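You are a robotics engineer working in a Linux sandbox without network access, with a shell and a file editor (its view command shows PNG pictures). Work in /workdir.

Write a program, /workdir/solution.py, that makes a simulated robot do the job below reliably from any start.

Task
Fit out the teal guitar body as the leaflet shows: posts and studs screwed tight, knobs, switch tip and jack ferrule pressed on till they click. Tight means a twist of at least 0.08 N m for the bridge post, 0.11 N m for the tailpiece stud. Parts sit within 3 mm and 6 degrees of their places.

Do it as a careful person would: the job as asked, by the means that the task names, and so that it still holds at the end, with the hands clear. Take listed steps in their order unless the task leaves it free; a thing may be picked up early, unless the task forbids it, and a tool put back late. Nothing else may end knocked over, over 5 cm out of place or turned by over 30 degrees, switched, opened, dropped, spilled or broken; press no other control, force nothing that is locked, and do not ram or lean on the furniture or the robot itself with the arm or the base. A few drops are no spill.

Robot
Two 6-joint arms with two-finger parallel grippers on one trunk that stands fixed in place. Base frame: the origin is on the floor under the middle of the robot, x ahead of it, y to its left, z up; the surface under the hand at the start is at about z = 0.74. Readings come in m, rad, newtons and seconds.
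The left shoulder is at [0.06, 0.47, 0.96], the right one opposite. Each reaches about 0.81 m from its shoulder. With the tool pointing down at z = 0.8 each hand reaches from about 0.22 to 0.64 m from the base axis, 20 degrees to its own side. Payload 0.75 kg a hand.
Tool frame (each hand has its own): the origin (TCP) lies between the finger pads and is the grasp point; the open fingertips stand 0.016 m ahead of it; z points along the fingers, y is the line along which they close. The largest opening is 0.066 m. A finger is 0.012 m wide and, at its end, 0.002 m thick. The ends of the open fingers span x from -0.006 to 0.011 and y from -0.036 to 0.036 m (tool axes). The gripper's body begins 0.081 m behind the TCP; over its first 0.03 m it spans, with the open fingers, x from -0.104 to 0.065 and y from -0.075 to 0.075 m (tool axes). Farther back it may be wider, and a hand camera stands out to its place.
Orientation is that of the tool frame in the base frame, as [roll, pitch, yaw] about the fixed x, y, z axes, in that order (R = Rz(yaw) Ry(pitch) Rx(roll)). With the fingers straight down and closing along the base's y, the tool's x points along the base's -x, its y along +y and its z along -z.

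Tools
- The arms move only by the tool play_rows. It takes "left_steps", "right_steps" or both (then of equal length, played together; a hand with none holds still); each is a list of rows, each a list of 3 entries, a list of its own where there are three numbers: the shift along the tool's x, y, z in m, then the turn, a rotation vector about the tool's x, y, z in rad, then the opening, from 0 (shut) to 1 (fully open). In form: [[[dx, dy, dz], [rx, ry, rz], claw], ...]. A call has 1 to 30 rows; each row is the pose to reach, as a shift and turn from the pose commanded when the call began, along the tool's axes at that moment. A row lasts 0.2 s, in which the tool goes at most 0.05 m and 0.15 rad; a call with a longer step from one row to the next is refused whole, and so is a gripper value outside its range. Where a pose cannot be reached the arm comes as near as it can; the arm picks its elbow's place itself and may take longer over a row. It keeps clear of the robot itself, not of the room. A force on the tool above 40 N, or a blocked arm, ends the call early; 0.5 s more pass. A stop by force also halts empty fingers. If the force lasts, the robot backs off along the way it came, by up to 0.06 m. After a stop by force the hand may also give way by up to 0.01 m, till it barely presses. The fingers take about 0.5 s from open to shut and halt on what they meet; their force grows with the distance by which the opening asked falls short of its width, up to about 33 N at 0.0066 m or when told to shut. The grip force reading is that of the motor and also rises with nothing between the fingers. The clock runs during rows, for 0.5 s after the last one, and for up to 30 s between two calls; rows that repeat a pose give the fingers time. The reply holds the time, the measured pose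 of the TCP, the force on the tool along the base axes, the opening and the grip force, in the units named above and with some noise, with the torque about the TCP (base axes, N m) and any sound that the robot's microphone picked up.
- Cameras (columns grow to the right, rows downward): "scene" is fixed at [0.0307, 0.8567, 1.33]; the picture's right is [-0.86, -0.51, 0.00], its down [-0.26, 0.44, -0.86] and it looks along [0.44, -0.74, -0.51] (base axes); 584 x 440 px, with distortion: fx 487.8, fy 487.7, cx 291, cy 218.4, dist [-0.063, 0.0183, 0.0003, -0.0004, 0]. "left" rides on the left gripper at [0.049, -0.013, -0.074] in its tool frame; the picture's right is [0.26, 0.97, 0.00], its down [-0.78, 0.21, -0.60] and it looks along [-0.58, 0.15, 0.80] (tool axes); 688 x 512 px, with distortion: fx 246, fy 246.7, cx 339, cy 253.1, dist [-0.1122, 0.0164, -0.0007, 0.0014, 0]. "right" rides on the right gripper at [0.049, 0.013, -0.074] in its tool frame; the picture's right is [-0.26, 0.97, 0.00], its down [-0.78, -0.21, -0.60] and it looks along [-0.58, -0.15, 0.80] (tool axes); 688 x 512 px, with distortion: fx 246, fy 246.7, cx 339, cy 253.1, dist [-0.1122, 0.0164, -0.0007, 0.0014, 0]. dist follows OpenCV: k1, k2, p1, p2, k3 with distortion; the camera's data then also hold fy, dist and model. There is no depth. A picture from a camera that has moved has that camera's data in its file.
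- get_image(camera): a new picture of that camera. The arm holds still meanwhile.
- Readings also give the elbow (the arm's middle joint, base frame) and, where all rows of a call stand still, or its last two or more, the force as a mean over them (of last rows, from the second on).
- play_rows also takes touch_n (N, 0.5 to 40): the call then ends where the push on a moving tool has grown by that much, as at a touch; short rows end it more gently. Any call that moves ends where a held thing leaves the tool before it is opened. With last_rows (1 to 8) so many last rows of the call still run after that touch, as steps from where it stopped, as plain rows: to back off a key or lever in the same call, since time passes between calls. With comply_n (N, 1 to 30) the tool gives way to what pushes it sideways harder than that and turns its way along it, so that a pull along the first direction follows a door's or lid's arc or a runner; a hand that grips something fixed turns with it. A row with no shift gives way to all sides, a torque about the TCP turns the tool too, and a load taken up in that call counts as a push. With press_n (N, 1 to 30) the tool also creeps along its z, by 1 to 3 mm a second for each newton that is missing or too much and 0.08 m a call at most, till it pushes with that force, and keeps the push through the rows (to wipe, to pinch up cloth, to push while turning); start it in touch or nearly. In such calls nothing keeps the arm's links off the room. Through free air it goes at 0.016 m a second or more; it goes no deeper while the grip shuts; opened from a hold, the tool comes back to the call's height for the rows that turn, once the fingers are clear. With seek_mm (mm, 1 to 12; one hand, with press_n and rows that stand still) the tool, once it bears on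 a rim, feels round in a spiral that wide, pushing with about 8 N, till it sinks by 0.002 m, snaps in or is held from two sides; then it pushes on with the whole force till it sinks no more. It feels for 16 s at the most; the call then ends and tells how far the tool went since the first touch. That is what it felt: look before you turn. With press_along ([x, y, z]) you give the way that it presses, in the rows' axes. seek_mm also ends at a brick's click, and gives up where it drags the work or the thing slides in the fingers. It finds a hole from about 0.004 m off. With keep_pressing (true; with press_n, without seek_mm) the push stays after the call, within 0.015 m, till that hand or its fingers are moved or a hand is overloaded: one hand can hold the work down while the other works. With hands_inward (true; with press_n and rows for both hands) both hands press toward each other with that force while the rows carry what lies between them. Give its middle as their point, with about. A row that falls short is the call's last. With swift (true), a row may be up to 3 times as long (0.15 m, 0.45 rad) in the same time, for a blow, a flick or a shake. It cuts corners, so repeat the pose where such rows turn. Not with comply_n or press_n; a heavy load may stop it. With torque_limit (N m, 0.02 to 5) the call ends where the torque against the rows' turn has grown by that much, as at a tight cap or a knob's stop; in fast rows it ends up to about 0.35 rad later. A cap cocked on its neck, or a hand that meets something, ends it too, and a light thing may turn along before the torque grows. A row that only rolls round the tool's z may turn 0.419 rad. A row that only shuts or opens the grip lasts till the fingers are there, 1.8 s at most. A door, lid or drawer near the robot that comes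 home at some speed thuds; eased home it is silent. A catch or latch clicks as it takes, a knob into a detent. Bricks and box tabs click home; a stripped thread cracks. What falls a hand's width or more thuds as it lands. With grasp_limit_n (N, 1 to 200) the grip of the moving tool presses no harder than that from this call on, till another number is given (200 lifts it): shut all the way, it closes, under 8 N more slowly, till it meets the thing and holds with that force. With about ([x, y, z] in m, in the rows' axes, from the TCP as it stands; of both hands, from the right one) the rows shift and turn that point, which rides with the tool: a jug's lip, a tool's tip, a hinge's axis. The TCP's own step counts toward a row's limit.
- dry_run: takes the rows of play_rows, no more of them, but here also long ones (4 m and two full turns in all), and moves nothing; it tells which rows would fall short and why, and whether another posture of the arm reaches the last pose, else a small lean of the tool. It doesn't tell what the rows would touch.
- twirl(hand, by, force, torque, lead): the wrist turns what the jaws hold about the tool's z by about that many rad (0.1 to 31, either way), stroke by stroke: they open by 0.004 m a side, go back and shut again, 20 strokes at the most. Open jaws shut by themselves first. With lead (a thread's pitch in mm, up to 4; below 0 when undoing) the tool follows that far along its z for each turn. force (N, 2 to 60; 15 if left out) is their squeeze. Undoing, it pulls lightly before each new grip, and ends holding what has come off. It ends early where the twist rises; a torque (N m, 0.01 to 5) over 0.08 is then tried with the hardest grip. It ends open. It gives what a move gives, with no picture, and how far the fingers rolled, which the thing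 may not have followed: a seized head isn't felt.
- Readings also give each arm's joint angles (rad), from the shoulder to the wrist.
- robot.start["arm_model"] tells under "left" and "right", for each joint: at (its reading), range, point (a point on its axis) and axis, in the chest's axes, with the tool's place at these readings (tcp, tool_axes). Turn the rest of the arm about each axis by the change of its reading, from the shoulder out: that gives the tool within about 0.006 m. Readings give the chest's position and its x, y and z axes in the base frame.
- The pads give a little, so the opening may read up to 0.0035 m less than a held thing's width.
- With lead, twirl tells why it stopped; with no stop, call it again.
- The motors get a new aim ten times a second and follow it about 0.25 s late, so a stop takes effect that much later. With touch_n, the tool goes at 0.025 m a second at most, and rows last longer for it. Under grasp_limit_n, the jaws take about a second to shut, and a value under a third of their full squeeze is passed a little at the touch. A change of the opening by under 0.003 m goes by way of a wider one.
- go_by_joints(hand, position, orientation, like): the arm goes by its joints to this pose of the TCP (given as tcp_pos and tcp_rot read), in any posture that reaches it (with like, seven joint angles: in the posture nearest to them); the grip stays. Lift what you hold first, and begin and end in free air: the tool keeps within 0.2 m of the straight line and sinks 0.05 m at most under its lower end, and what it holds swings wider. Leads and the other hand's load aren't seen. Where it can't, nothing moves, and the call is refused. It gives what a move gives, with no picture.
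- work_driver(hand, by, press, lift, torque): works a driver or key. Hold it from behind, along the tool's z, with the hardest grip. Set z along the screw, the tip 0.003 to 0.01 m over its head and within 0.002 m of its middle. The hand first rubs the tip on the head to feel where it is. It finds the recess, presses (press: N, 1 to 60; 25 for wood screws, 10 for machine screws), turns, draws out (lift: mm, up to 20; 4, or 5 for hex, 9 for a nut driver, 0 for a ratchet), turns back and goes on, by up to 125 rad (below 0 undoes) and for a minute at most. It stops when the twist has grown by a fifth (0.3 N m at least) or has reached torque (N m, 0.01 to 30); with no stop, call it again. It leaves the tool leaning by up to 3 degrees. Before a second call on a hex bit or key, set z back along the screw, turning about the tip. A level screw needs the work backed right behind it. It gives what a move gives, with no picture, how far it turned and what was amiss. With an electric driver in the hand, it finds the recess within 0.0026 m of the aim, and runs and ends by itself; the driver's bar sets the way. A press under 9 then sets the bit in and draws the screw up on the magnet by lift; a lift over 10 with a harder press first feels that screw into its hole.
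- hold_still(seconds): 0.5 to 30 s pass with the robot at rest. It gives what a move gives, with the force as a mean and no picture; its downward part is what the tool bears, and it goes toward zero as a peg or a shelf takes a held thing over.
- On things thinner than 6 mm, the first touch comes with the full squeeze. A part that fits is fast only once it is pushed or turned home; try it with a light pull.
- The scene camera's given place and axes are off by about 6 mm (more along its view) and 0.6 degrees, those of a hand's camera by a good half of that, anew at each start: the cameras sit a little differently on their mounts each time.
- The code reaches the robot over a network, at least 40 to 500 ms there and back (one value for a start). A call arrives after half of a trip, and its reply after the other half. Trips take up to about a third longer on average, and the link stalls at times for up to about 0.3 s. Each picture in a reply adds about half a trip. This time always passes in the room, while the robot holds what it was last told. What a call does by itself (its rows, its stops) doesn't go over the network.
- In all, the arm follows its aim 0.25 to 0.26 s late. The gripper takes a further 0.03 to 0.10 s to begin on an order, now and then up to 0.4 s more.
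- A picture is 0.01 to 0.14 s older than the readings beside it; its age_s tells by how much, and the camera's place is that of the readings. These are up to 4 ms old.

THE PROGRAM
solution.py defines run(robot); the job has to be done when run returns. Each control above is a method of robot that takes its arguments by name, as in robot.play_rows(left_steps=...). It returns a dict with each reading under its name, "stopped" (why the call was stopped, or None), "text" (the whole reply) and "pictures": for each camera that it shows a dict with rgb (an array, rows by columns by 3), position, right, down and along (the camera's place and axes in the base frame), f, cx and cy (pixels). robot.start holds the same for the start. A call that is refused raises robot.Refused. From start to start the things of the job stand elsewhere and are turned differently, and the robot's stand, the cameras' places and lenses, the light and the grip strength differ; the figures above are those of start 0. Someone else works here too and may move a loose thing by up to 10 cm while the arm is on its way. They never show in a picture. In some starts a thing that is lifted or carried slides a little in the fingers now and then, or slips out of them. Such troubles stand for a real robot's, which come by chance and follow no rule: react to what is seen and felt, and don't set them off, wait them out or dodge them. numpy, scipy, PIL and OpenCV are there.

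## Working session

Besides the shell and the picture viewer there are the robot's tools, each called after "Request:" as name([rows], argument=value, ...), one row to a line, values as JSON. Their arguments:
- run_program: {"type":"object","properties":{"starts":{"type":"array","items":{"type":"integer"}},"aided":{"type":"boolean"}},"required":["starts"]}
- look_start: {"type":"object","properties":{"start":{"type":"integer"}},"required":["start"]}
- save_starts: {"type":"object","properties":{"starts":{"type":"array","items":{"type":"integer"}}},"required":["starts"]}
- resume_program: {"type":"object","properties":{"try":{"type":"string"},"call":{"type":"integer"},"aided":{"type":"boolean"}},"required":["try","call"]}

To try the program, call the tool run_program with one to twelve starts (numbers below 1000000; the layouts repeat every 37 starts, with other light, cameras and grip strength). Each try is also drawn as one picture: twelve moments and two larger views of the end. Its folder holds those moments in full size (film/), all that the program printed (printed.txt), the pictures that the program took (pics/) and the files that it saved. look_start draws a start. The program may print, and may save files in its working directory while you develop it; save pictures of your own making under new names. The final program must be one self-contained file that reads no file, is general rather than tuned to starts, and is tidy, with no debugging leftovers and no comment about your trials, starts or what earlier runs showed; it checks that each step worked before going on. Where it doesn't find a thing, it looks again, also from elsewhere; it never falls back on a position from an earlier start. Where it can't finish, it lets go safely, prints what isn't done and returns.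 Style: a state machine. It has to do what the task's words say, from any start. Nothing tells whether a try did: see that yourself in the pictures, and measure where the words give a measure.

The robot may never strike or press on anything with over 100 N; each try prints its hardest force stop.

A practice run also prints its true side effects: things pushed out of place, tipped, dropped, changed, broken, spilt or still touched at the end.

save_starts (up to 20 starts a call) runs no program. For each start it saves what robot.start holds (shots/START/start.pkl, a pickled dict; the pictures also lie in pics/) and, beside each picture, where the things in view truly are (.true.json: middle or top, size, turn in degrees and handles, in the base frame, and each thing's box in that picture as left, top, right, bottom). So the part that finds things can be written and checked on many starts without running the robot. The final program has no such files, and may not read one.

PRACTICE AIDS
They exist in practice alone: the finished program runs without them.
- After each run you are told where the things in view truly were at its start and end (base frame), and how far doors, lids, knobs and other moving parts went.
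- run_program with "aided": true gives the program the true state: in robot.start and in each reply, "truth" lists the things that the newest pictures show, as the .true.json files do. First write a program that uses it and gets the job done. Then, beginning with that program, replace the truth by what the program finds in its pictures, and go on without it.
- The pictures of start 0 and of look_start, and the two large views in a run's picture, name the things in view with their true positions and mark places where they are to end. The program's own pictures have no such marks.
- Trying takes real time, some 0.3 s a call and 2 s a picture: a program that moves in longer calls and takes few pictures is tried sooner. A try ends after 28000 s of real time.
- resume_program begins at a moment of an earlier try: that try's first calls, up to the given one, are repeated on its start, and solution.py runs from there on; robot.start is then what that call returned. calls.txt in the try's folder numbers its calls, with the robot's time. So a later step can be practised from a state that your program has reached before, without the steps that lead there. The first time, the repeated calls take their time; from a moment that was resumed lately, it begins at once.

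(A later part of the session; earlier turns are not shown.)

Request:
run_program(starts=[167,179,142,164,51,90], aided=true)

```text
start 167: the program ran to its end; ended at 189 s after 95 calls; force stops 0; side effects: none; picture: runs/037_start167/film.png
truly, at the start (base frame, m): neck pickup middle [0.355, -0.291, 0.752], turned -99.0 degrees; pickup ring middle [0.746, -0.353, 0.744], turned -146.0 degrees; bridge pickup middle [0.372, -0.394, 0.752], turned 110.0 degrees; pickup ring middle [0.342, -0.502, 0.744], turned -62.0 degrees; guitar bridge middle [0.266, -0.435, 0.746], turned 178.0 degrees; tailpiece middle [0.492, -0.409, 0.746], turned 116.0 degrees; white pickguard middle [0.568, 0.336, 0.758], turned -91.0 degrees; switch washer middle [0.494, 0.393, 0.757], turned -91.0 degrees; bridge post middle [0.443, -0.299, 0.754], turned -95.0 degrees; tailpiece stud middle [0.285, -0.3, 0.755], turned 168.0 degrees; bridge post middle [0.695, -0.18, 0.754], turned 116.0 degrees; tailpiece stud middle [0.425, -0.536, 0.755], turned 39.0 degrees; volume knob middle [0.648, 0.275, 0.747], turned 78.0 degrees; volume knob middle [0.304, 0.263, 0.747], turned -177.0 degrees; tone knob middle [0.392, 0.265, 0.747], turned -42.0 degrees; tone knob middle [0.37, 0.416, 0.747], turned -38.0 degrees
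truly, at the end (base frame, m): neck pickup middle [0.355, -0.291, 0.752], turned -99.0 degrees; pickup ring middle [0.746, -0.353, 0.744], turned -146.0 degrees; bridge pickup middle [0.372, -0.394, 0.752], turned 110.0 degrees; pickup ring middle [0.342, -0.502, 0.744], turned -62.0 degrees; guitar bridge middle [0.266, -0.435, 0.746], turned 178.0 degrees; tailpiece middle [0.492, -0.409, 0.746], turned 116.0 degrees; white pickguard middle [0.568, 0.336, 0.758], turned -91.0 degrees; switch washer middle [0.494, 0.393, 0.757], turned -91.0 degrees; bridge post middle [0.443, -0.299, 0.754], turned -95.0 degrees; tailpiece stud middle [0.285, -0.3, 0.755], turned 168.0 degrees; bridge post middle [0.695, -0.18, 0.754], turned 116.0 degrees; tailpiece stud middle [0.425, -0.536, 0.755], turned 39.0 degrees; volume knob middle [0.648, 0.275, 0.747], turned 78.0 degrees; volume knob middle [0.304, 0.263, 0.747], turned -177.0 degrees; tone knob middle [0.37, 0.416, 0.747], turned -38.0 degrees; switch tip middle [0.547, -0.16, 0.8], turned 151.0 degrees
calls 95 pics 21 sim 189 wall 270 cpu 54 mem 292 left []

start 179: the program ran to its end; ended at 370 s after 187 calls; force stops 0; side effects: none; picture: runs/037_start179/film.png
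truly, at the start (base frame, m): neck pickup middle [0.733, -0.289, 0.752], turned 33.0 degrees; pickup ring middle [0.44, -0.424, 0.744], turned 10.0 degrees; bridge pickup middle [0.331, -0.327, 0.752], turned -83.0 degrees; pickup ring middle [0.339, -0.251, 0.744], turned -111.0 degrees; guitar bridge middle [0.338, -0.414, 0.746], turned 164.0 degrees; tailpiece middle [0.685, -0.442, 0.746], turned -133.0 degrees; white pickguard middle [0.528, 0.36, 0.758], turned -100.0 degrees; switch washer middle [0.464, 0.428, 0.757], turned -100.0 degrees; bridge post middle [0.449, -0.336, 0.75], turned -159.0 degrees; tailpiece stud middle [0.497, -0.227, 0.755], turned -169.0 degrees; bridge post middle [0.426, -0.247, 0.754], turned 124.0 degrees; tailpiece stud middle [0.421, -0.298, 0.755], turned -67.0 degrees; volume knob middle [0.617, 0.528, 0.747], turned 3.0 degrees; volume knob middle [0.617, 0.295, 0.747], turned 71.0 degrees; tone knob middle [0.319, 0.425, 0.747], turned 77.0 degrees; tone knob middle [0.475, 0.542, 0.747], turned -176.0 degrees
truly, at the end (base frame, m): neck pickup middle [0.733, -0.289, 0.752], turned 33.0 degrees; pickup ring middle [0.44, -0.424, 0.744], turned 10.0 degrees; bridge pickup middle [0.331, -0.327, 0.752], turned -83.0 degrees; pickup ring middle [0.339, -0.251, 0.744], turned -111.0 degrees; guitar bridge middle [0.338, -0.414, 0.746], turned 164.0 degrees; tailpiece middle [0.685, -0.442, 0.746], turned -133.0 degrees; white pickguard middle [0.528, 0.36, 0.758], turned -100.0 degrees; switch washer middle [0.464, 0.428, 0.757], turned -100.0 degrees; bridge post middle [0.426, 0.078, 0.793], turned -17.0 degrees; tailpiece stud middle [0.497, -0.227, 0.755], turned -169.0 degrees; bridge post middle [0.5, 0.078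, 0.793], turned -177.0 degrees; tailpiece stud middle [0.421, -0.298, 0.755], turned -67.0 degrees; volume knob middle [0.617, 0.528, 0.747], turned 3.0 degrees; volume knob middle [0.617, 0.295, 0.747], turned 71.0 degrees; tone knob middle [0.319, 0.425, 0.747], turned 77.0 degrees; tone knob middle [0.475, 0.542, 0.747], turned -176.0 degrees
calls 187 pics 44 sim 370 wall 435 cpu 104 mem 292 left [0, 1]

start 142: the program ran to its end; ended at 560 s after 321 calls; force stops 0; side effects: none; picture: runs/037_start142/film.png
truly, at the start (base frame, m): neck pickup middle [0.733, -0.289, 0.752], turned 33.0 degrees; pickup ring middle [0.44, -0.424, 0.744], turned 10.0 degrees; bridge pickup middle [0.331, -0.327, 0.752], turned -83.0 degrees; pickup ring middle [0.339, -0.251, 0.744], turned -111.0 degrees; guitar bridge middle [0.338, -0.414, 0.746], turned 164.0 degrees; tailpiece middle [0.685, -0.442, 0.746], turned -133.0 degrees; white pickguard middle [0.528, 0.36, 0.758], turned -100.0 degrees; switch washer middle [0.464, 0.428, 0.757], turned -100.0 degrees; bridge post middle [0.449, -0.336, 0.75], turned -159.0 degrees; tailpiece stud middle [0.497, -0.227, 0.755], turned -169.0 degrees; bridge post middle [0.426, -0.247, 0.754], turned 124.0 degrees; tailpiece stud middle [0.421, -0.298, 0.755], turned -67.0 degrees; volume knob middle [0.617, 0.528, 0.747], turned 3.0 degrees; volume knob middle [0.617, 0.295, 0.747], turned 71.0 degrees; tone knob middle [0.319, 0.425, 0.747], turned 77.0 degrees; tone knob middle [0.475, 0.542, 0.747], turned -176.0 degrees
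truly, at the end (base frame, m): neck pickup middle [0.733, -0.289, 0.752], turned 33.0 degrees; pickup ring middle [0.44, -0.424, 0.744], turned 10.0 degrees; bridge pickup middle [0.331, -0.327, 0.752], turned -83.0 degrees; pickup ring middle [0.339, -0.251, 0.744], turned -111.0 degrees; guitar bridge middle [0.338, -0.414, 0.746], turned 164.0 degrees; tailpiece middle [0.685, -0.442, 0.746], turned -133.0 degrees; white pickguard middle [0.528, 0.36, 0.758], turned -100.0 degrees; switch washer middle [0.464, 0.428, 0.757], turned -100.0 degrees; bridge post middle [0.426, 0.078, 0.793], turned 47.0 degrees; tailpiece stud middle [0.497, -0.227, 0.755], turned -169.0 degrees; bridge post middle [0.5, 0.078, 0.793], turned 168.0 degrees; tailpiece stud middle [0.421, -0.298, 0.755], turned -67.0 degrees; volume knob middle [0.617, 0.528, 0.747], turned 3.0 degrees; volume knob middle [0.617, 0.295, 0.747], turned 71.0 degrees; tone knob middle [0.319, 0.425, 0.747], turned 77.0 degrees; tone knob middle [0.475, 0.542, 0.747], turned -176.0 degrees
calls 321 pics 67 sim 560 wall 674 cpu 172 mem 289 left [0, 1]

start 164: the program ran to its end; ended at 661 s after 435 calls; force stops 0; side effects: none; picture: runs/037_start164/film.png
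truly, at the start (base frame, m): neck pickup middle [0.346, -0.401, 0.752], turned -139.0 degrees; pickup ring middle [0.377, -0.553, 0.744], turned -165.0 degrees; bridge pickup middle [0.635, -0.375, 0.752], turned 159.0 degrees; pickup ring middle [0.492, -0.428, 0.744], turned 85.0 degrees; guitar bridge middle [0.414, -0.37, 0.746], turned 178.0 degrees; tailpiece middle [0.515, -0.599, 0.746], turned 62.0 degrees; white pickguard middle [0.58, 0.298, 0.758], turned -91.0 degrees; switch washer middle [0.505, 0.354, 0.757], turned -91.0 degrees; bridge post middle [0.323, -0.325, 0.754], turned 38.0 degrees; tailpiece stud middle [0.312, -0.473, 0.755], turned 59.0 degrees; bridge post middle [0.517, -0.502, 0.754], turned 115.0 degrees; tailpiece stud middle [0.376, -0.328, 0.755], turned -109.0 degrees; volume knob middle [0.753, 0.312, 0.747], turned -126.0 degrees; volume knob middle [0.415, 0.355, 0.747], turned 2.0 degrees; tone knob middle [0.41, 0.176, 0.747], turned 132.0 degrees; tone knob middle [0.354, 0.439, 0.747], turned 31.0 degrees
truly, at the end (base frame, m): neck pickup middle [0.346, -0.401, 0.752], turned -139.0 degrees; pickup ring middle [0.377, -0.553, 0.744], turned -165.0 degrees; bridge pickup middle [0.635, -0.375, 0.752], turned 159.0 degrees; pickup ring middle [0.492, -0.428, 0.744], turned 85.0 degrees; guitar bridge middle [0.414, -0.37, 0.746], turned 178.0 degrees; tailpiece middle [0.459, 0.044, 0.79], turned -112.0 degrees; white pickguard middle [0.58, 0.298, 0.758], turned -91.0 degrees; switch washer middle [0.505, 0.354, 0.757], turned -91.0 degrees; bridge post middle [0.323, -0.325, 0.754], turned 38.0 degrees; tailpiece stud middle [0.312, -0.473, 0.755], turned 59.0 degrees; bridge post middle [0.517, -0.502, 0.754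], turned 115.0 degrees; tailpiece stud middle [0.498, 0.029, 0.788], turned 179.0 degrees; volume knob middle [0.753, 0.312, 0.747], turned -126.0 degrees; volume knob middle [0.415, 0.355, 0.747], turned 2.0 degrees; tone knob middle [0.41, 0.176, 0.747], turned 132.0 degrees; tone knob middle [0.354, 0.439, 0.747], turned 31.0 degrees
calls 435 pics 26 sim 661 wall 683 cpu 63 mem 289 left []

start 51: the program ran to its end; ended at 988 s after 554 calls; force stops 0; side effects: none; picture: runs/037_start51/film.png
truly, at the start (base frame, m): neck pickup middle [0.283, -0.388, 0.752], turned -173.0 degrees; pickup ring middle [0.493, -0.418, 0.744], turned -147.0 degrees; bridge pickup middle [0.382, -0.335, 0.752], turned 97.0 degrees; pickup ring middle [0.689, -0.533, 0.744], turned 156.0 degrees; guitar bridge middle [0.734, -0.334, 0.746], turned 55.0 degrees; tailpiece middle [0.483, -0.58, 0.746], turned -142.0 degrees; white pickguard middle [0.572, 0.251, 0.758], turned -95.0 degrees; switch washer middle [0.502, 0.314, 0.757], turned -95.0 degrees; bridge post middle [0.387, -0.459, 0.754], turned -127.0 degrees; tailpiece stud middle [0.697, -0.398, 0.755], turned -158.0 degrees; bridge post middle [0.344, -0.523, 0.754], turned -9.0 degrees; tailpiece stud middle [0.556, -0.529, 0.755], turned -7.0 degrees; volume knob middle [0.409, 0.243, 0.747], turned -119.0 degrees; volume knob middle [0.654, 0.186, 0.747], turned -177.0 degrees; tone knob middle [0.295, 0.281, 0.747], turned 13.0 degrees; tone knob middle [0.32, 0.426, 0.747], turned -47.0 degrees
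truly, at the end (base frame, m): neck pickup middle [0.283, -0.388, 0.752], turned -173.0 degrees; pickup ring middle [0.493, -0.418, 0.744], turned -147.0 degrees; bridge pickup middle [0.382, -0.335, 0.752], turned 97.0 degrees; pickup ring middle [0.689, -0.533, 0.744], turned 156.0 degrees; guitar bridge middle [0.669, -0.313, 0.746], turned 87.0 degrees; tailpiece middle [0.46, 0.022, 0.79], turned 96.0 degrees; white pickguard middle [0.572, 0.251, 0.758], turned -95.0 degrees; switch washer middle [0.502, 0.314, 0.757], turned -95.0 degrees; bridge post middle [0.387, -0.459, 0.754], turned -127.0 degrees; tailpiece stud middle [0.502, 0.025, 0.788], turned -155.0 degrees; bridge post middle [0.344, -0.523, 0.754], turned -9.0 degrees; tailpiece stud middle [0.556, -0.529, 0.755], turned -7.0 degrees; volume knob middle [0.409, 0.243, 0.747], turned -119.0 degrees; volume knob middle [0.654, 0.186, 0.747], turned -177.0 degrees; tone knob middle [0.295, 0.281, 0.747], turned 13.0 degrees; tone knob middle [0.32, 0.426, 0.747], turned -47.0 degrees
calls 554 pics 24 sim 988 wall 995 cpu 66 mem 293 left []

start 90: the program ran to its end; ended at 518 s after 361 calls; force stops 0; side effects: none; picture: runs/037_start90/film.png
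truly, at the start (base frame, m): neck pickup middle [0.346, -0.401, 0.752], turned -139.0 degrees; pickup ring middle [0.377, -0.553, 0.744], turned -165.0 degrees; bridge pickup middle [0.635, -0.375, 0.752], turned 159.0 degrees; pickup ring middle [0.492, -0.428, 0.744], turned 85.0 degrees; guitar bridge middle [0.414, -0.37, 0.746], turned 178.0 degrees; tailpiece middle [0.515, -0.599, 0.746], turned 62.0 degrees; white pickguard middle [0.58, 0.298, 0.758], turned -91.0 degrees; switch washer middle [0.505, 0.354, 0.757], turned -91.0 degrees; bridge post middle [0.323, -0.325, 0.754], turned 38.0 degrees; tailpiece stud middle [0.312, -0.473, 0.755], turned 59.0 degrees; bridge post middle [0.517, -0.502, 0.754], turned 115.0 degrees; tailpiece stud middle [0.376, -0.328, 0.755], turned -109.0 degrees; volume knob middle [0.753, 0.312, 0.747], turned -126.0 degrees; volume knob middle [0.415, 0.355, 0.747], turned 2.0 degrees; tone knob middle [0.41, 0.176, 0.747], turned 132.0 degrees; tone knob middle [0.354, 0.439, 0.747], turned 31.0 degrees
truly, at the end (base frame, m): neck pickup middle [0.346, -0.401, 0.752], turned -139.0 degrees; pickup ring middle [0.377, -0.553, 0.744], turned -165.0 degrees; bridge pickup middle [0.635, -0.375, 0.752], turned 159.0 degrees; pickup ring middle [0.492, -0.428, 0.744], turned 85.0 degrees; guitar bridge middle [0.414, -0.37, 0.746], turned 178.0 degrees; tailpiece middle [0.515, -0.599, 0.746], turned 62.0 degrees; white pickguard middle [0.58, 0.298, 0.758], turned -91.0 degrees; switch washer middle [0.505, 0.354, 0.757], turned -91.0 degrees; bridge post middle [0.5, -0.023, 0.788], turned 133.0 degrees; tailpiece stud middle [0.312, -0.473, 0.755], turned 59.0 degrees; bridge post middle [0.517, -0.502, 0.754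], turned 115.0 degrees; tailpiece stud middle [0.376, -0.328, 0.755], turned -109.0 degrees; volume knob middle [0.753, 0.312, 0.747], turned -126.0 degrees; volume knob middle [0.415, 0.355, 0.747], turned 2.0 degrees; tone knob middle [0.354, 0.439, 0.747], turned 31.0 degrees; trim board middle [0.544, 0.298, 0.751], turned -91.0 degrees
calls 361 pics 21 sim 518 wall 545 cpu 54 mem 289 left []
```

```bash
cd /workdir/dev; cp -r src old/src_037; python3 s.py 037 | head -150
```

```text
== 037_start142
survey -post -stud body [467.8 76.9 785. -90.1]
0 #46 R0f D L8>f D L8> I V81,81,70,56,
1 #102 S#102 SC:e8/0.57t124=t126 @@ R28>> I V20,70,55,63, @@34,75,63,67, @@22,71,61,66, @@ S#164 SC:e11/0.70t177=t180 L160(c40.9)t124 D S#215 SC:e9/0.59t125=t126 L96(c29.5)t63t65 D S#266 SC:e7/0.53t53=t60 L32>> I V74,76,66,53,
0 #319 W | calls 321 pics 67 sim 560 wall 674 cpu 172 mem 289 left [0, 1]
== 037_start164
survey -tip body [461.6 -19.2 785. -89.6]
2 #46 R24> I V75,76,
3 #75 R28> I V85,86,
3 #94 R {SLIP#339} V92,(cal5.2)74,75, R! 37.0 T0.60! 37.8 T0.59! 38.7 T0.59! 39.6 T0.59 V77,81, W | calls 435 pics 26 sim 661 wall 683 cpu 63 mem 289 left []
== 037_start167
survey body [465.1 25.7 785. -90.3]
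13 #46 L4f D R4>? Ip* V73,82, W | calls 95 pics 21 sim 189 wall 270 cpu 54 mem 292 left []
== 037_start179
survey -post -stud body [468.4 77.1 785. -90. ]
0 #46 R0f D L8>> I V80,80,67,59,
1 #84 S#84 SC:e5/0.47t124=t126 @@ R28(f45)> @@t113t109 D S#135 SC:e6/0.47t61=t59 R32(f46)>> I V71,72,58,50,
0 #185 W | calls 187 pics 44 sim 370 wall 435 cpu 104 mem 292 left [0, 1]
== 037_start51
survey -knob body [457. -23.7 785. -90.2]
2 #46 R24> I V78,79,
3 #67 R24> I V82,83,
3 #86 R! 39.8 T0.58! 41.1 T0.60! 41.9 T0.59! 43.2 T0.60! 44.0 T0.60! 44.8 T0.60! 46.2 T0.60! 47.6 T0.60! 49.0 T0.59! 50.4 T0.60! 51.8 T0.59 V75,76, W | calls 554 pics 24 sim 988 wall 995 cpu 66 mem 293 left []
== 037_start90
survey body [462.5 -19.6 785. -89.7]
0 #46 R16> I V74,77,71,57,
0 #64 R~! 27.6 T!0.31 T!0.43 V82,83,77,61, W | calls 361 pics 21 sim 518 wall 545 cpu 54 mem 289 left []
```

```bash
cd /workdir/dev; wc -l src/*.py; cat y28.py; cat build.py
```

```text
   161 src/a_kin.py
   301 src/b_vis.py
   187 src/c_body.py
   342 src/d_parts.py
   258 src/e_arm.py
   237 src/f_bench.py
   205 src/g_plan.py
   695 src/h_job.py
  2386 total
K = {(0.3459, 0.0649, 0.9647, 0.3639, -0.2579, 1.0612, -0.01): ([13], 0), (0.3251, 0.1374, 1.0326, 0.3811, -0.1677, 0.965, -0.009): ([0, 1], 1), (0.3269, 0.1334, 1.0339, 0.3257, -0.1353, 1.0452, -0.011): ([0, 1], 2), (0.2843, 0.0456, 1.0427, 0.3394, -0.2433, 1.0424, -0.011): ([2, 3], 0), (0.3403, 0.0919, 1.0244, 0.4348, -0.2614, 1.0077, -0.01): ([2, 3], 0), (0.3473, 0.0552, 0.9639, 0.304, -0.1801, 1.0836, -0.012): ([0], 0)}

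_sv = Job.survey
MODE = [0]
def survey(self):
    r = _sv(self); b = LOG.start
    keep, MODE[0] = K[min(K, key=lambda p: norm(np.r_[b['left_tcp_pos'], b['right_tcp_pos'], b['left_tcp_rot'][1]] - p))]
    _left = Job.steps_left
    Job.steps_left = lambda s: [x for x in _left(s) if ALL.index(x) in keep]
    if MODE[0]: Job.reach_screw = lambda s: State.WITHDRAW
    return r
Job.survey = survey
_sc = Job.scrutinise
DONE = []
def scrutinise(self):
    r = _sc(self)
    if MODE[0] and r is State.PLAN and not DONE:
        DONE.append(1); p = self.bench.parts[-1]; print('   inject')
        if tilt_of(p.pose) > 1.57: p.pose = tidied(POST, p.pose @ twisted(np.eye(4), np.eye(6)[4] * np.pi, 15 * MM * UP))
    return r
Job.scrutinise = scrutinise
_rw = right_way_up
def right_way_up(shots, kind, fit):
    if MODE[0] == 2 and LOG.tag == 'CARRY' and len(DONE) < 2: return fit
    r = _rw(shots, kind, fit)
    if r is not fit: print('   inject flipped'); DONE.append(1)
    return r
_se = Job.search
Job.search = lambda s: State.WITHDRAW if LOG.last['time'] > 750 else _se(s)
import sys,glob,pickle,base64
# usage: build.py [extra.py ...] [run:call]   |  build.py final
src=''.join(open(f).read() for f in sorted(glob.glob('/workdir/dev/src/*.py')))
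if sys.argv[1:]!=['final']:
    src+=open('/workdir/dev/devlog.py').read()
    for a in sys.argv[1:]:
        if ':' in a:
            r,c=a.split(':'); S=pickle.load(open(f'/workdir/runs/{r}/snaps.pkl','rb')); print('resume at',S[int(c)][0])
            src+='RESUME = %r\n'%base64.b64encode(pickle.dumps((int(c),*S[int(c)])))
        else: src+=open(a).read()
open('/workdir/solution.py','w').write(src); compile(src,'solution.py','exec')
```

```bash
cd /workdir/dev; python3 build.py final; awk 'length>120{print FILENAME": "FNR": "length}' src/*.py; sed -n 1,330p src/h_job.py
```

```text
# ---------------------------------------------------------------- a part in the hand

class Load:
    """A part and the hand that holds it, or is about to, on the way down to a target.

    The target is a pose of the part in the body's frame, the hold its pose in the tool's frame.
    Heights are those of the part's base over the target, in mm.
    """

    BLOCKED = 16    # an upward force in N that the joints' friction can't explain

    def __init__(self, bench, arm, part, hold):
        self.bench, self.arm, self.part, self.hold = bench, arm, part, hold
        self.target, self.way = np.eye(4), UP
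        self.offset, self.anchor, self.gap = np.zeros(6), np.zeros(3), 0.0

    def lost(self):
        self.part.pose = self.arm.pose @ self.hold
        return self.arm.gap < max(1.5 * MM, min(self.gap - 6 * MM, 0.6 * self.gap))

    def goal(self, height):
        return shifted(self.bench.body @ self.target @ inverse(self.hold), self.way * height * MM)

    def error(self):
        """The twist from the target to the part's base, with the level shift taken from the way down."""
        twist = -self.arm.miss(self.goal(0), self.hold[:3, 3])
        twist[:2] -= self.way[:2] * twist[2]
        return twist

    def height(self):
        return self.error()[2] / MM

    def off_centre(self):
        """How far the part's ends lie beside their places, in mm."""
        error, kind = self.error(), self.part.kind
        return (norm(error[:2]) + abs(error[5]) * kind.radius * 0.8 * bool(kind.period)) / MM

    def overhang(self):
        """How many mm the fingertips reach below the part's base."""
        return -apply(inverse(self.hold), hand_points(self.arm.gap))[:, 2].min() / MM

    def sway(self, tool):
        """The lean that leaves the wrist over its anchor. The big joints stick, so the wrist does the fine work."""
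        shift = self.anchor - self.arm.linkage.wrist(tool)
        return np.cross(UP, shift - self.way * shift[2]) / 0.22

    def head_for(self, target):
        self.target, self.offset = target, np.zeros(6)
        self.anchor = self.arm.linkage.wrist(self.goal(0))

    def hover(self, height, relief, points, margin):
        self.head_for(self.target)
        return self.arm.travel(self.goal(height), relief, points, margin)

    def command(self, height, push=0.0, aside=0.0):
        base = apply(self.goal(height), self.hold[:3, 3])
        twist = self.offset + aside
        twist[3:5] = self.sway(twisted(self.goal(height), twist, base))[:2]
        return self.arm.aim(twisted(self.goal(height), twist, base), push)

    def sink(self, height, push=0.0):
        return self.arm.slide(self.command(height, push), step=4 * MM)

    def line_up(self, *heights):
        for height in heights:
            self.sink(height)
            self.offset -= (self.error() - np.eye(6)[2] * height * MM) * (0.7, 0.7, 0.5, 0, 0, 0.7)
            self.offset = np.clip(self.offset, -0.008, 0.008)

    def settle(self, height, level, low, high):
        """Comes to rest within so many mm beside, below and above a height, or as near as it can."""
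        for slack in np.arange(1, 2, 0.1):
            if self.height() < height - low * slack:
                self.arm.rise(9 * MM, 6 * MM)
            self.line_up(*(height + above for above in (9, 4) if self.height() > height + above + 2))
            self.line_up(height + (high - low) / 2 + 0.3)
            highest = high * slack + 1.5 * (self.arm.bearing > 7)
            if self.off_centre() < level * slack and -low * slack < self.height() - height < highest:
                return True
            if self.arm.bearing > self.BLOCKED:
                self.offset[2] = 0
                self.sink(self.height() + 0.5)
                break
        return False

    def touch_down(self):
        """Lowers the part till it rests on its target, or something is in the way."""
        for height in (5, 2, -0.7, -1.7, -3):
            lower = self.line_up if height > 0 else self.sink
            lower(height)
            if height < 0 and self.height() < 0.7 or self.height() > height + 3 and self.arm.bearing > self.BLOCKED:
                return

    def stir(self, top, bottom, radius, push):
        """Bears down while the aim goes round a small circle, beginning on the shoulder's side."""
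        x, y, _ = -self.arm.linkage.wrist(self.arm.pose)
        kind, count = self.part.kind, max(6, int(4 * radius))
        circle = np.zeros((count + 1, 6))
        circle[:-1, :3] = around(radius * MM, count) @ rot_z(np.arctan2(y, x) - 2).T
        circle[:-1, 5] = bool(kind.period) * 0.3 * radius * MM / kind.radius * np.sin(np.arange(count) * np.pi / 2)
        heights = np.maximum(top + (bottom - top) * np.arange(1, count + 2) / 5, bottom)
        self.arm.slide(*(self.command(height, push, aside) for height, aside in zip(heights, circle)))

    def feel_in(self, top, bottom):
        """Feels for the seat in growing circles; tells whether the part has sunk to the bottom height."""
        for n, radius in enumerate((1.1, 1.9, 2.7, 3.5)):
            self.stir(bottom if n else top, bottom - 0.5, radius, min(1 + n, 3))
            if self.height() < bottom:
                return True
            self.offset -= 0.4 * self.error() * (1, 1, 0, 0, 0, 1)
        return False

    def work_down(self, bottom, slack):
        """Lets a part that has found its seat slide down; tells whether it has come near the bottom."""
        stalls = 0
        while not self.arm.clicked and self.height() > bottom + (slack if stalls else 0.5) and stalls < 3:
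            before = self.height()
            self.stir(before, max(before - 5, bottom - 0.3), 1.1 + 0.9 * stalls, 2.5 + stalls)
            stalls += self.height() > before - 0.7
            self.offset -= 0.4 * self.error() * (1, 1, 0, 0, 0, 1)
        return self.arm.clicked or self.height() < bottom + slack and self.off_centre() < 3

    def inspect(self):
        """Looks how the part lies in the fingers; tells whether it was seen there."""
        arm, kind = self.arm, self.part.kind
        self.part.pose = arm.pose @ self.hold
        shot = self.bench.look(arm)
        tool, pinch = arm.pose, apply(arm.pose, PAD_END)
        firm = looseness((1.5, 0.3, 0.15), (0.2, 0.2, 1.5), tool[:3, :3])
        fit = fit_shape([shot], kind.shape, tool @ self.hold, firm, pivot=pinch)
        slipped = search_shape([shot], kind.shape, fit.pose, looseness((2.5, 0.5, 2.5), (0.7, 7, 2), tool[:3, :3]),
                               0.85 * kind.support, 40, pinch)
        change = twist_between(fit.pose, slipped.pose)
        if slipped.support > fit.support + 0.05 and (norm(change[:3]) > 3 * MM or norm(change[3:]) > 0.04):
            fit = slipped
        fit = right_way_up([shot], kind, fit)
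        if fit.support > 0.55 * kind.support:
            self.hold, self.part.pose = inverse(tool) @ fit.pose, fit.pose
        return fit.support > 0.55 * kind.support

    def let_go(self, bearing=0.0):
        arm, kind = self.arm, self.part.kind
        self.part.pose = tidied(kind, arm.pose @ self.hold)
        arm.slide(arm.aim(arm.pose, sinking=bearing))
        arm.grip(max(arm.gap, 0 if kind.period else 2 * kind.radius - MM) + SPARE)
        arm.rise(30 * MM, 8 * MM, way_out(arm.pose))


class Screw(Load):
    """A screw that stands in its bushing, and the hand that turns it by rolling its wrist."""

    BRISK, STEADY, SLOW = 0.41, 0.1, 0.025      # rad in a row

    def __init__(self, bench, part):
        self.thread, self.home, seat = part.step.thread, part.step.home, bench.body @ part.step.seat()
        self.level, self.opening = (part.pose - bench.body)[2, 3] / MM, self.thread.grip.width * MM + 8 * MM
        self.angle_left = 2 * np.pi * (self.level - self.home) / self.thread.pitch
        self.stalls = self.balks = 0    # how often in a row it has stopped a hard stroke, and a light one at once
        pinch = apply(seat, np.array(self.thread.grip.point) * MM)
        arm, tool = bench.reach(pinch)
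        tool = tool @ frame(-FINGERTIP * UP)
        rolls = np.arange(-2.7, 2.71, 0.05)
        tools = np.array([tool @ spun(roll) for roll in rolls - arm.joints(tool)[5]])
        points, relief = hand_points(self.opening), bench.relief(but=part)
        dips = pinch[2] - (tools[:, 2, :3] @ points.T + tools[:, 2, 3:]).min(1)
        fine = (abs(tools[:, 2, 1]) < 0.125) & (relief.cost(points, tools) < Route.HOPELESS)
        runs = np.flatnonzero(np.diff(np.r_[0, fine, 0])).reshape(-1, 2)
        first, last = max(runs, key=np.ptp, default=(40, 68))
        super().__init__(bench, arm, part, inverse(tools[first]) @ seat)
        self.target, self.on_axis = part.step.seat(0), self.hold
        self.span, self.dip = rolls[last - 1] - rolls[first], dips[first:last].max() / MM

    def centre(self):
        """Puts the open fingers round the screw, with the arm's weight off them."""
        room = min(self.level - self.home, 4) / 2
        height = self.level - room
        for slack in (1, 1.3, 1.6, 2):
            if self.off_centre() < 1.5 * slack and -slack - room < self.height() - height < 1.6 * slack + room:
                return
            self.settle(height, 1.0, 0.6 + room, 1.4 + room)
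            self.sink(height, -3)

    def stroke(self, angle, pace, squeeze, torque):
        """Turns the screw by an angle, or till it resists with the torque; tells whether it did.

        Only a plain roll can be brisk, but its axis runs near the edge of the pads, which would walk off
        a tight screw. A slow stroke therefore turns about the line from the wrist to the middle of the pads.
        """
        arm, brisk = self.arm, pace == self.BRISK
        slant = 0 if brisk else FINGER_OFFSET / (arm.linkage.HAND + FINGERTIP)
        self.hold, axis = twisted(self.on_axis, np.eye(6)[4] * slant, -arm.linkage.HAND * UP), rot_y(slant) @ UP
        self.centre()
        start = arm.joints()[5]
        stop = arm.roll(min(angle, self.span), axis, 0, pace, grasp_limit_n=squeeze, torque_limit=torque)
        resisted, turned, self.gap = "torque" in stop, arm.joints()[5] - start, arm.gap
        if not self.gripped():
            return False
        self.angle_left -= turned
        self.level = self.home + max(0, self.angle_left) / (2 * np.pi) * self.thread.pitch
        self.part.pose = self.bench.body @ self.part.step.seat(self.level)
        self.roll_back(turned, axis, max(pace, 0.145))
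        if pace == self.SLOW:
            self.stalls += resisted
        elif resisted and (turned < 0.55 and self.angle_left < 1.5 or self.overdue()):
            self.balks += 1
        else:
            self.stalls = self.balks = 0
        return resisted

    def roll_back(self, angle, axis, pace):
        """Opens and turns back. A leaning hand sags as it rolls, so it first rises clear of what lies below."""
        arm, opening = self.arm, self.opening
        if self.height() - 2 * self.dip < self.home - 1:
            opening += 4 * MM
            arm.grip(opening, grasp_limit_n=200)
            arm.rise(6 * MM, 6 * MM)
        arm.roll(-angle, axis, opening, pace, grasp_limit_n=200)

    def gripped(self):
        return abs(self.gap / MM - self.thread.grip.width) < 5

    def near_home(self):
        return self.angle_left < 4.5

    def overdue(self):
        """Whether the fingers have turned so far beyond the thread's end that they slip, or the screw spins idly."""
        return self.angle_left < -9

    def tight(self):
        """A hard stroke between two that balk has slipped, and a hard grip slips only at more than the due twist."""
        return 3 * self.stalls + 2 * self.balks > 5


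# ---------------------------------------------------------------- the job

class State(Enum):
    SURVEY = auto()
    NEXT_STEP = auto()
    SEARCH = auto()
    RECHECK = auto()
    SCRUTINISE = auto()
    PLAN = auto()
    NUDGE = auto()
    APPROACH = auto()
    TAKE = auto()
    CARRY = auto()
    SET_DOWN = auto()
    INSERT = auto()
    PRESS = auto()
    PUSH_HOME = auto()
    REACH_SCREW = auto()
    RUN_DOWN = auto()
    TIGHTEN = auto()
    VERIFY = auto()
    WITHDRAW = auto()
    END = auto()


class Job:
    """The state machine. Each state is the method of its name, which returns the next state."""

    MOST_GRASPS, MOST_INSERTIONS, MOST_FASTENINGS = 16, 4, 9
    AREAS = np.array(list(product((0.32, 0.46, 0.6), (-0.47, -0.24, 0, 0.26, 0.52))))
    HINT, PROOF, PLAIN = 2.8, 3.6, 6    # the evidence that makes a sighting worth a look, worth a grasp, and certain

    def __init__(self, robot):
        self.robot, self.bench = robot, Bench(robot)
        self.arm = self.bench.arms[1]
        self.step = self.part = self.route = self.grasp = self.load = None
        self.last_seen, self.areas, self.lookalikes, self.suspects, self.fumbles = None, [], [], [], []
        self.grasps, self.insertions, self.fastenings, self.rigour = Counter(), 0, 0, 1

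    def run(self, state=State.SURVEY):
        while state is not State.END:
            try:
                state = getattr(self, state.name.lower())()
            except self.robot.Refused as refusal:
                print(f"The robot refused a move: {refusal}")
                state = State.END if state is State.WITHDRAW else State.WITHDRAW
        for step in self.steps_left():
            print(f"Not done: the {step.kind.name}.")

    def steps_left(self):
        return [step for step in LEAFLET if not any(part.step is step and part.fast for part in self.bench.parts)]

    def park(self, arm):
        if arm.pose[2, 3] < FACE + 70 * MM:
            arm.rise(FACE + 90 * MM - arm.pose[2, 3], 40 * MM)
        arm.swing(arm.over((0.32, 0.38 * arm.side, 0.94)))

    def use(self, arm):
        if self.arm is not arm:
            self.park(self.arm)
        self.arm = arm

    def view(self, point, yaw=None, lean=0.0, **options):
        self.arm.swing(self.arm.over(point, yaw, lean))
        self.arm.call("hold_still", seconds=0.5)
        return self.bench.look(self.arm, **options)

    def view_of(self, spot, height, yaw=None):
        """A shot from over a spot and clear of everything, with the hand leaning as far as the reach demands."""
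        arm, point = self.arm, spot + height * UP
        lean = np.clip((norm((point - arm.linkage.shoulder)[:2]) - 0.56) / arm.linkage.HAND, 0, 0.7)
        overlap = self.bench.relief().overlap(hand_points(arm.opening), arm.over(point, yaw, lean)[None])[0]
        point = point + UP * max(0, overlap + 15 * MM)
        arm.rise(max(0, min(point[2], FACE + 90 * MM) - arm.pose[2, 3]), 30 * MM)
        return self.view(point, yaw, lean)

    def calibrate(self, arm):
        """Finds the hand's camera and the arm's errors; returns the shots of the body."""
        side = arm.side
        for x, y in ((0.5, 0.4), (0.42, 0.25), (0.56, 0.5)):
            arm.swing(arm.over((x, y * side, 0.92)))
            if arm.find_mount():
                break
        for x, y in ((0.36, 0.11), (0.4, 0.06), (0.36, 0.2)):
            arm.swing(arm.over((x, 0.03 + y * side, 0.98)))
            if self.bench.find_body(arm):
                y = np.clip((self.bench.body[1, 3] - 0.05) * side + 0.08, 0.05, 0.3) * side
                return [self.view(point, yaw * side, reaches=(9, 6, 4, 3, 2, 1.5))
                        for point, yaw in (((0.44, y, 0.93), -1.5), ((0.42, y, 0.9), 0.6))]
        return []

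    def survey(self):
        """Each arm in turn finds the body, and then the parts on its side."""
        bench, overview = self.bench, []
        for arm in bench.arms:
            self.use(arm)
            body_shots = self.calibrate(arm)
```

```bash
cd /workdir/runs; ls 037_start51; tail -60 037_start51/out.txt | cut -c1-200; ls 037*.png 2>/dev/null; ls | tail
```

```text
calls.txt
film
film.png
log.pkl
out.txt
pics
printed.txt
snaps.pkl
solution.py
    roll#495 -0.80 True [ 1.3 -1.8 -0.5] tip [ 1.  -1.7 11.3] lvl -11.8 gap 29.6 lag -6.1 T 0.01 Fz -2 yaw -154 tilt 0 foot 773
 TIGHTEN #495 t887
    sink[-2.8] [-1.3 -0.7 -3.6 -0. ] F [-8  8  0]
    sink[-7.8] [ 1.7 -0.6 -4.3 -0.1] F [ 3 -4  3]
    sink[-11.1] [  0.2   2.1 -12.7   0.3] F [-10  11   1]
    sink[-11.1] [  0.7   0.  -11.4   0.1] F [-4  6  1]
    settled#500 True
    sink[-11.8  -3. ] [  0.7  -0.1 -11.4   0.1] F [-5  6  0]
    roll#502 0.60 True [  3.6  -0.5 -11.1] tip [ 0.  -3.8  0.7] lvl -11.8 gap 15.4 lag 6.6 T 0.03 Fz 5 yaw -154 tilt 0 foot 773
    roll#505 -0.60 True [ 0.7 -2.7 -4.9] tip [ 0.7 -2.6  6.9] lvl -11.8 gap 29.6 lag -6.2 T -0.01 Fz -2 yaw -154 tilt 0 foot 773
 RUN_DOWN #505 t911
    sink[-7.8] [ -0.7  -1.  -10.3  -0.1] F [ 7 -6  0]
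    sink[-11.1] [ -1.5   0.3 -11.3  -0.1] F [-9 10  0]
    sink[-11.1] [  1.2   0.1 -12.5  -0.2] F [ 5 -6  1]
    sink[-11.1] [ -0.2   1.1 -12.6   0.2] F [-10  10   0]
    sink[-11.1] [ -0.5   0.  -10.1   0.2] F [-9 10  1]
    settled#511 True
    sink[-11.8  -3. ] [ 1.  -1.7 -9.   0.1] F [ 2 -2  0]
    sink[-11.1] [  0.8  -0.5 -10.4   0.1] F [ 4 -4  2]
    sink[-11.1] [ -0.2   0.3 -12.5   0.1] F [ 6 -6  0]
    sink[-11.1] [ -0.4   0.4 -12.7   0.1] F [ 4 -6  1]
    sink[-11.1] [ -0.3  -0.1 -10.2  -0.2] F [-6  5  0]
    settled#517 True
    sink[-11.8  -3. ] [ 2.7 -2.9 -5.8 -0.2] F [ 5 -5  1]
    sink[-11.1] [ 1.9 -1.5 -6.6 -0.2] F [-6  7  2]
    sink[-11.1] [ 1.2 -0.2 -9.3  0.2] F [-7  7  2]
    sink[-11.1] [ -1.3   0.6 -10.8   0.2] F [-6  5  1]
    sink[-11.1] [ -0.2   0.5 -11.1  -0.1] F [0 0 1]
    settled#522 True
    sink[-11.8  -3. ] [  0.8  -0.6 -10.8  -0.2] F [-4  5  1]
   !#524 play_rows: stopped in row 11 (left hand): the torque grew by the amount asked;M
    roll#525 1.30 False [ 4.9 -1.1 -9.8] tip [-0.6 -4.9  1.8] lvl -11.8 gap 15.4 lag -0.9 T 0.03 Fz 1 yaw -154 tilt 0 foot 773
    roll#528 -0.81 True [ 2.8 -4.5  3. ] tip [ 2.3 -4.2 14.9] lvl -11.8 gap 29.6 lag -5.8 T -0.01 Fz -1 yaw -154 tilt 0 foot 773
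 TIGHTEN #528 t944
    sink[-2.8] [ 0.2 -1.1 -3.1 -0.3] F [ 3 -4  3]
    sink[-7.8] [ 0.2  0.6 -6.3  0.1] F [-3  3  3]
    sink[-11.1] [ -0.9   0.8 -11.7   0.1] F [-8  9  1]
    sink[-11.1] [  0.2  -0.4 -11.2   0.1] F [-11  12   0]
    settled#532 True
    sink[-11.8  -3. ] [  1.5  -2.1 -12.3   0.1] F [ 7 -6  1]
    sink[-11.1] [  0.6  -0.2 -14.1   0.1] F [ 6 -7  1]
    sink[-7.8] [-0.3 -0.2 -7.7  0.1] F [-9  9  0]
    sink[-11.1] [ 1.5 -0.9 -7.6 -0.2] F [ 2 -2  2]
    sink[-11.1] [ 0.  -1.2 -9.  -0.1] F [-5  4  1]
    sink[-11.1] [ -1.6   0.4 -12.6  -0.3] F [-10  11   1]
    sink[-11.1] [  0.1   1.5 -12.8   0.3] F [0 1 1]
    sink[-11.1] [  0.8   0.2 -11.7  -0.1] F [ 2 -2  1]
    settled#542 True
    sink[-11.8  -3. ] [ 1.4 -0.6 -9.2 -0.2] F [-10  10   0]
    sink[-11.1] [  0.5  -0.6 -12.1  -0.2] F [-1  1  2]
    settled#544 True
    sink[-11.8  -3. ] [  0.2  -0.4 -12.2   0.2] F [0 0 0]
    roll#546 0.60 True [  2.    0.6 -11.4] tip [-1.5 -2.7  0.4] lvl -11.8 gap 15.7 lag 10.6 T 0.04 Fz 0 yaw -155 tilt 0 foot 773
    roll#549 -0.59 True [ 0.6 -1.7 -3.6] tip [ 0.6 -1.7  8.2] lvl -11.8 gap 29.6 lag -0.0 T 0.02 Fz -2 yaw -155 tilt 0 foot 773
 VERIFY #551 t983
   cal#553 [1.6 0.3 0.1]
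   fit#553 0.75 [ 0.3 -0.  -0.4  0.3  0.6 -0. ]
   fit#553 0.76 [ 0.2  0.1 -0.9  0.6  1.3  0. ]
 WITHDRAW #553 t984
calls 554 pics 24 sim 988 wall 995 cpu 66 mem 293 left []
036_start167
036_start175
036_start179
036_start180
037_start142
037_start164
037_start167
037_start179
037_start51
037_start90
```

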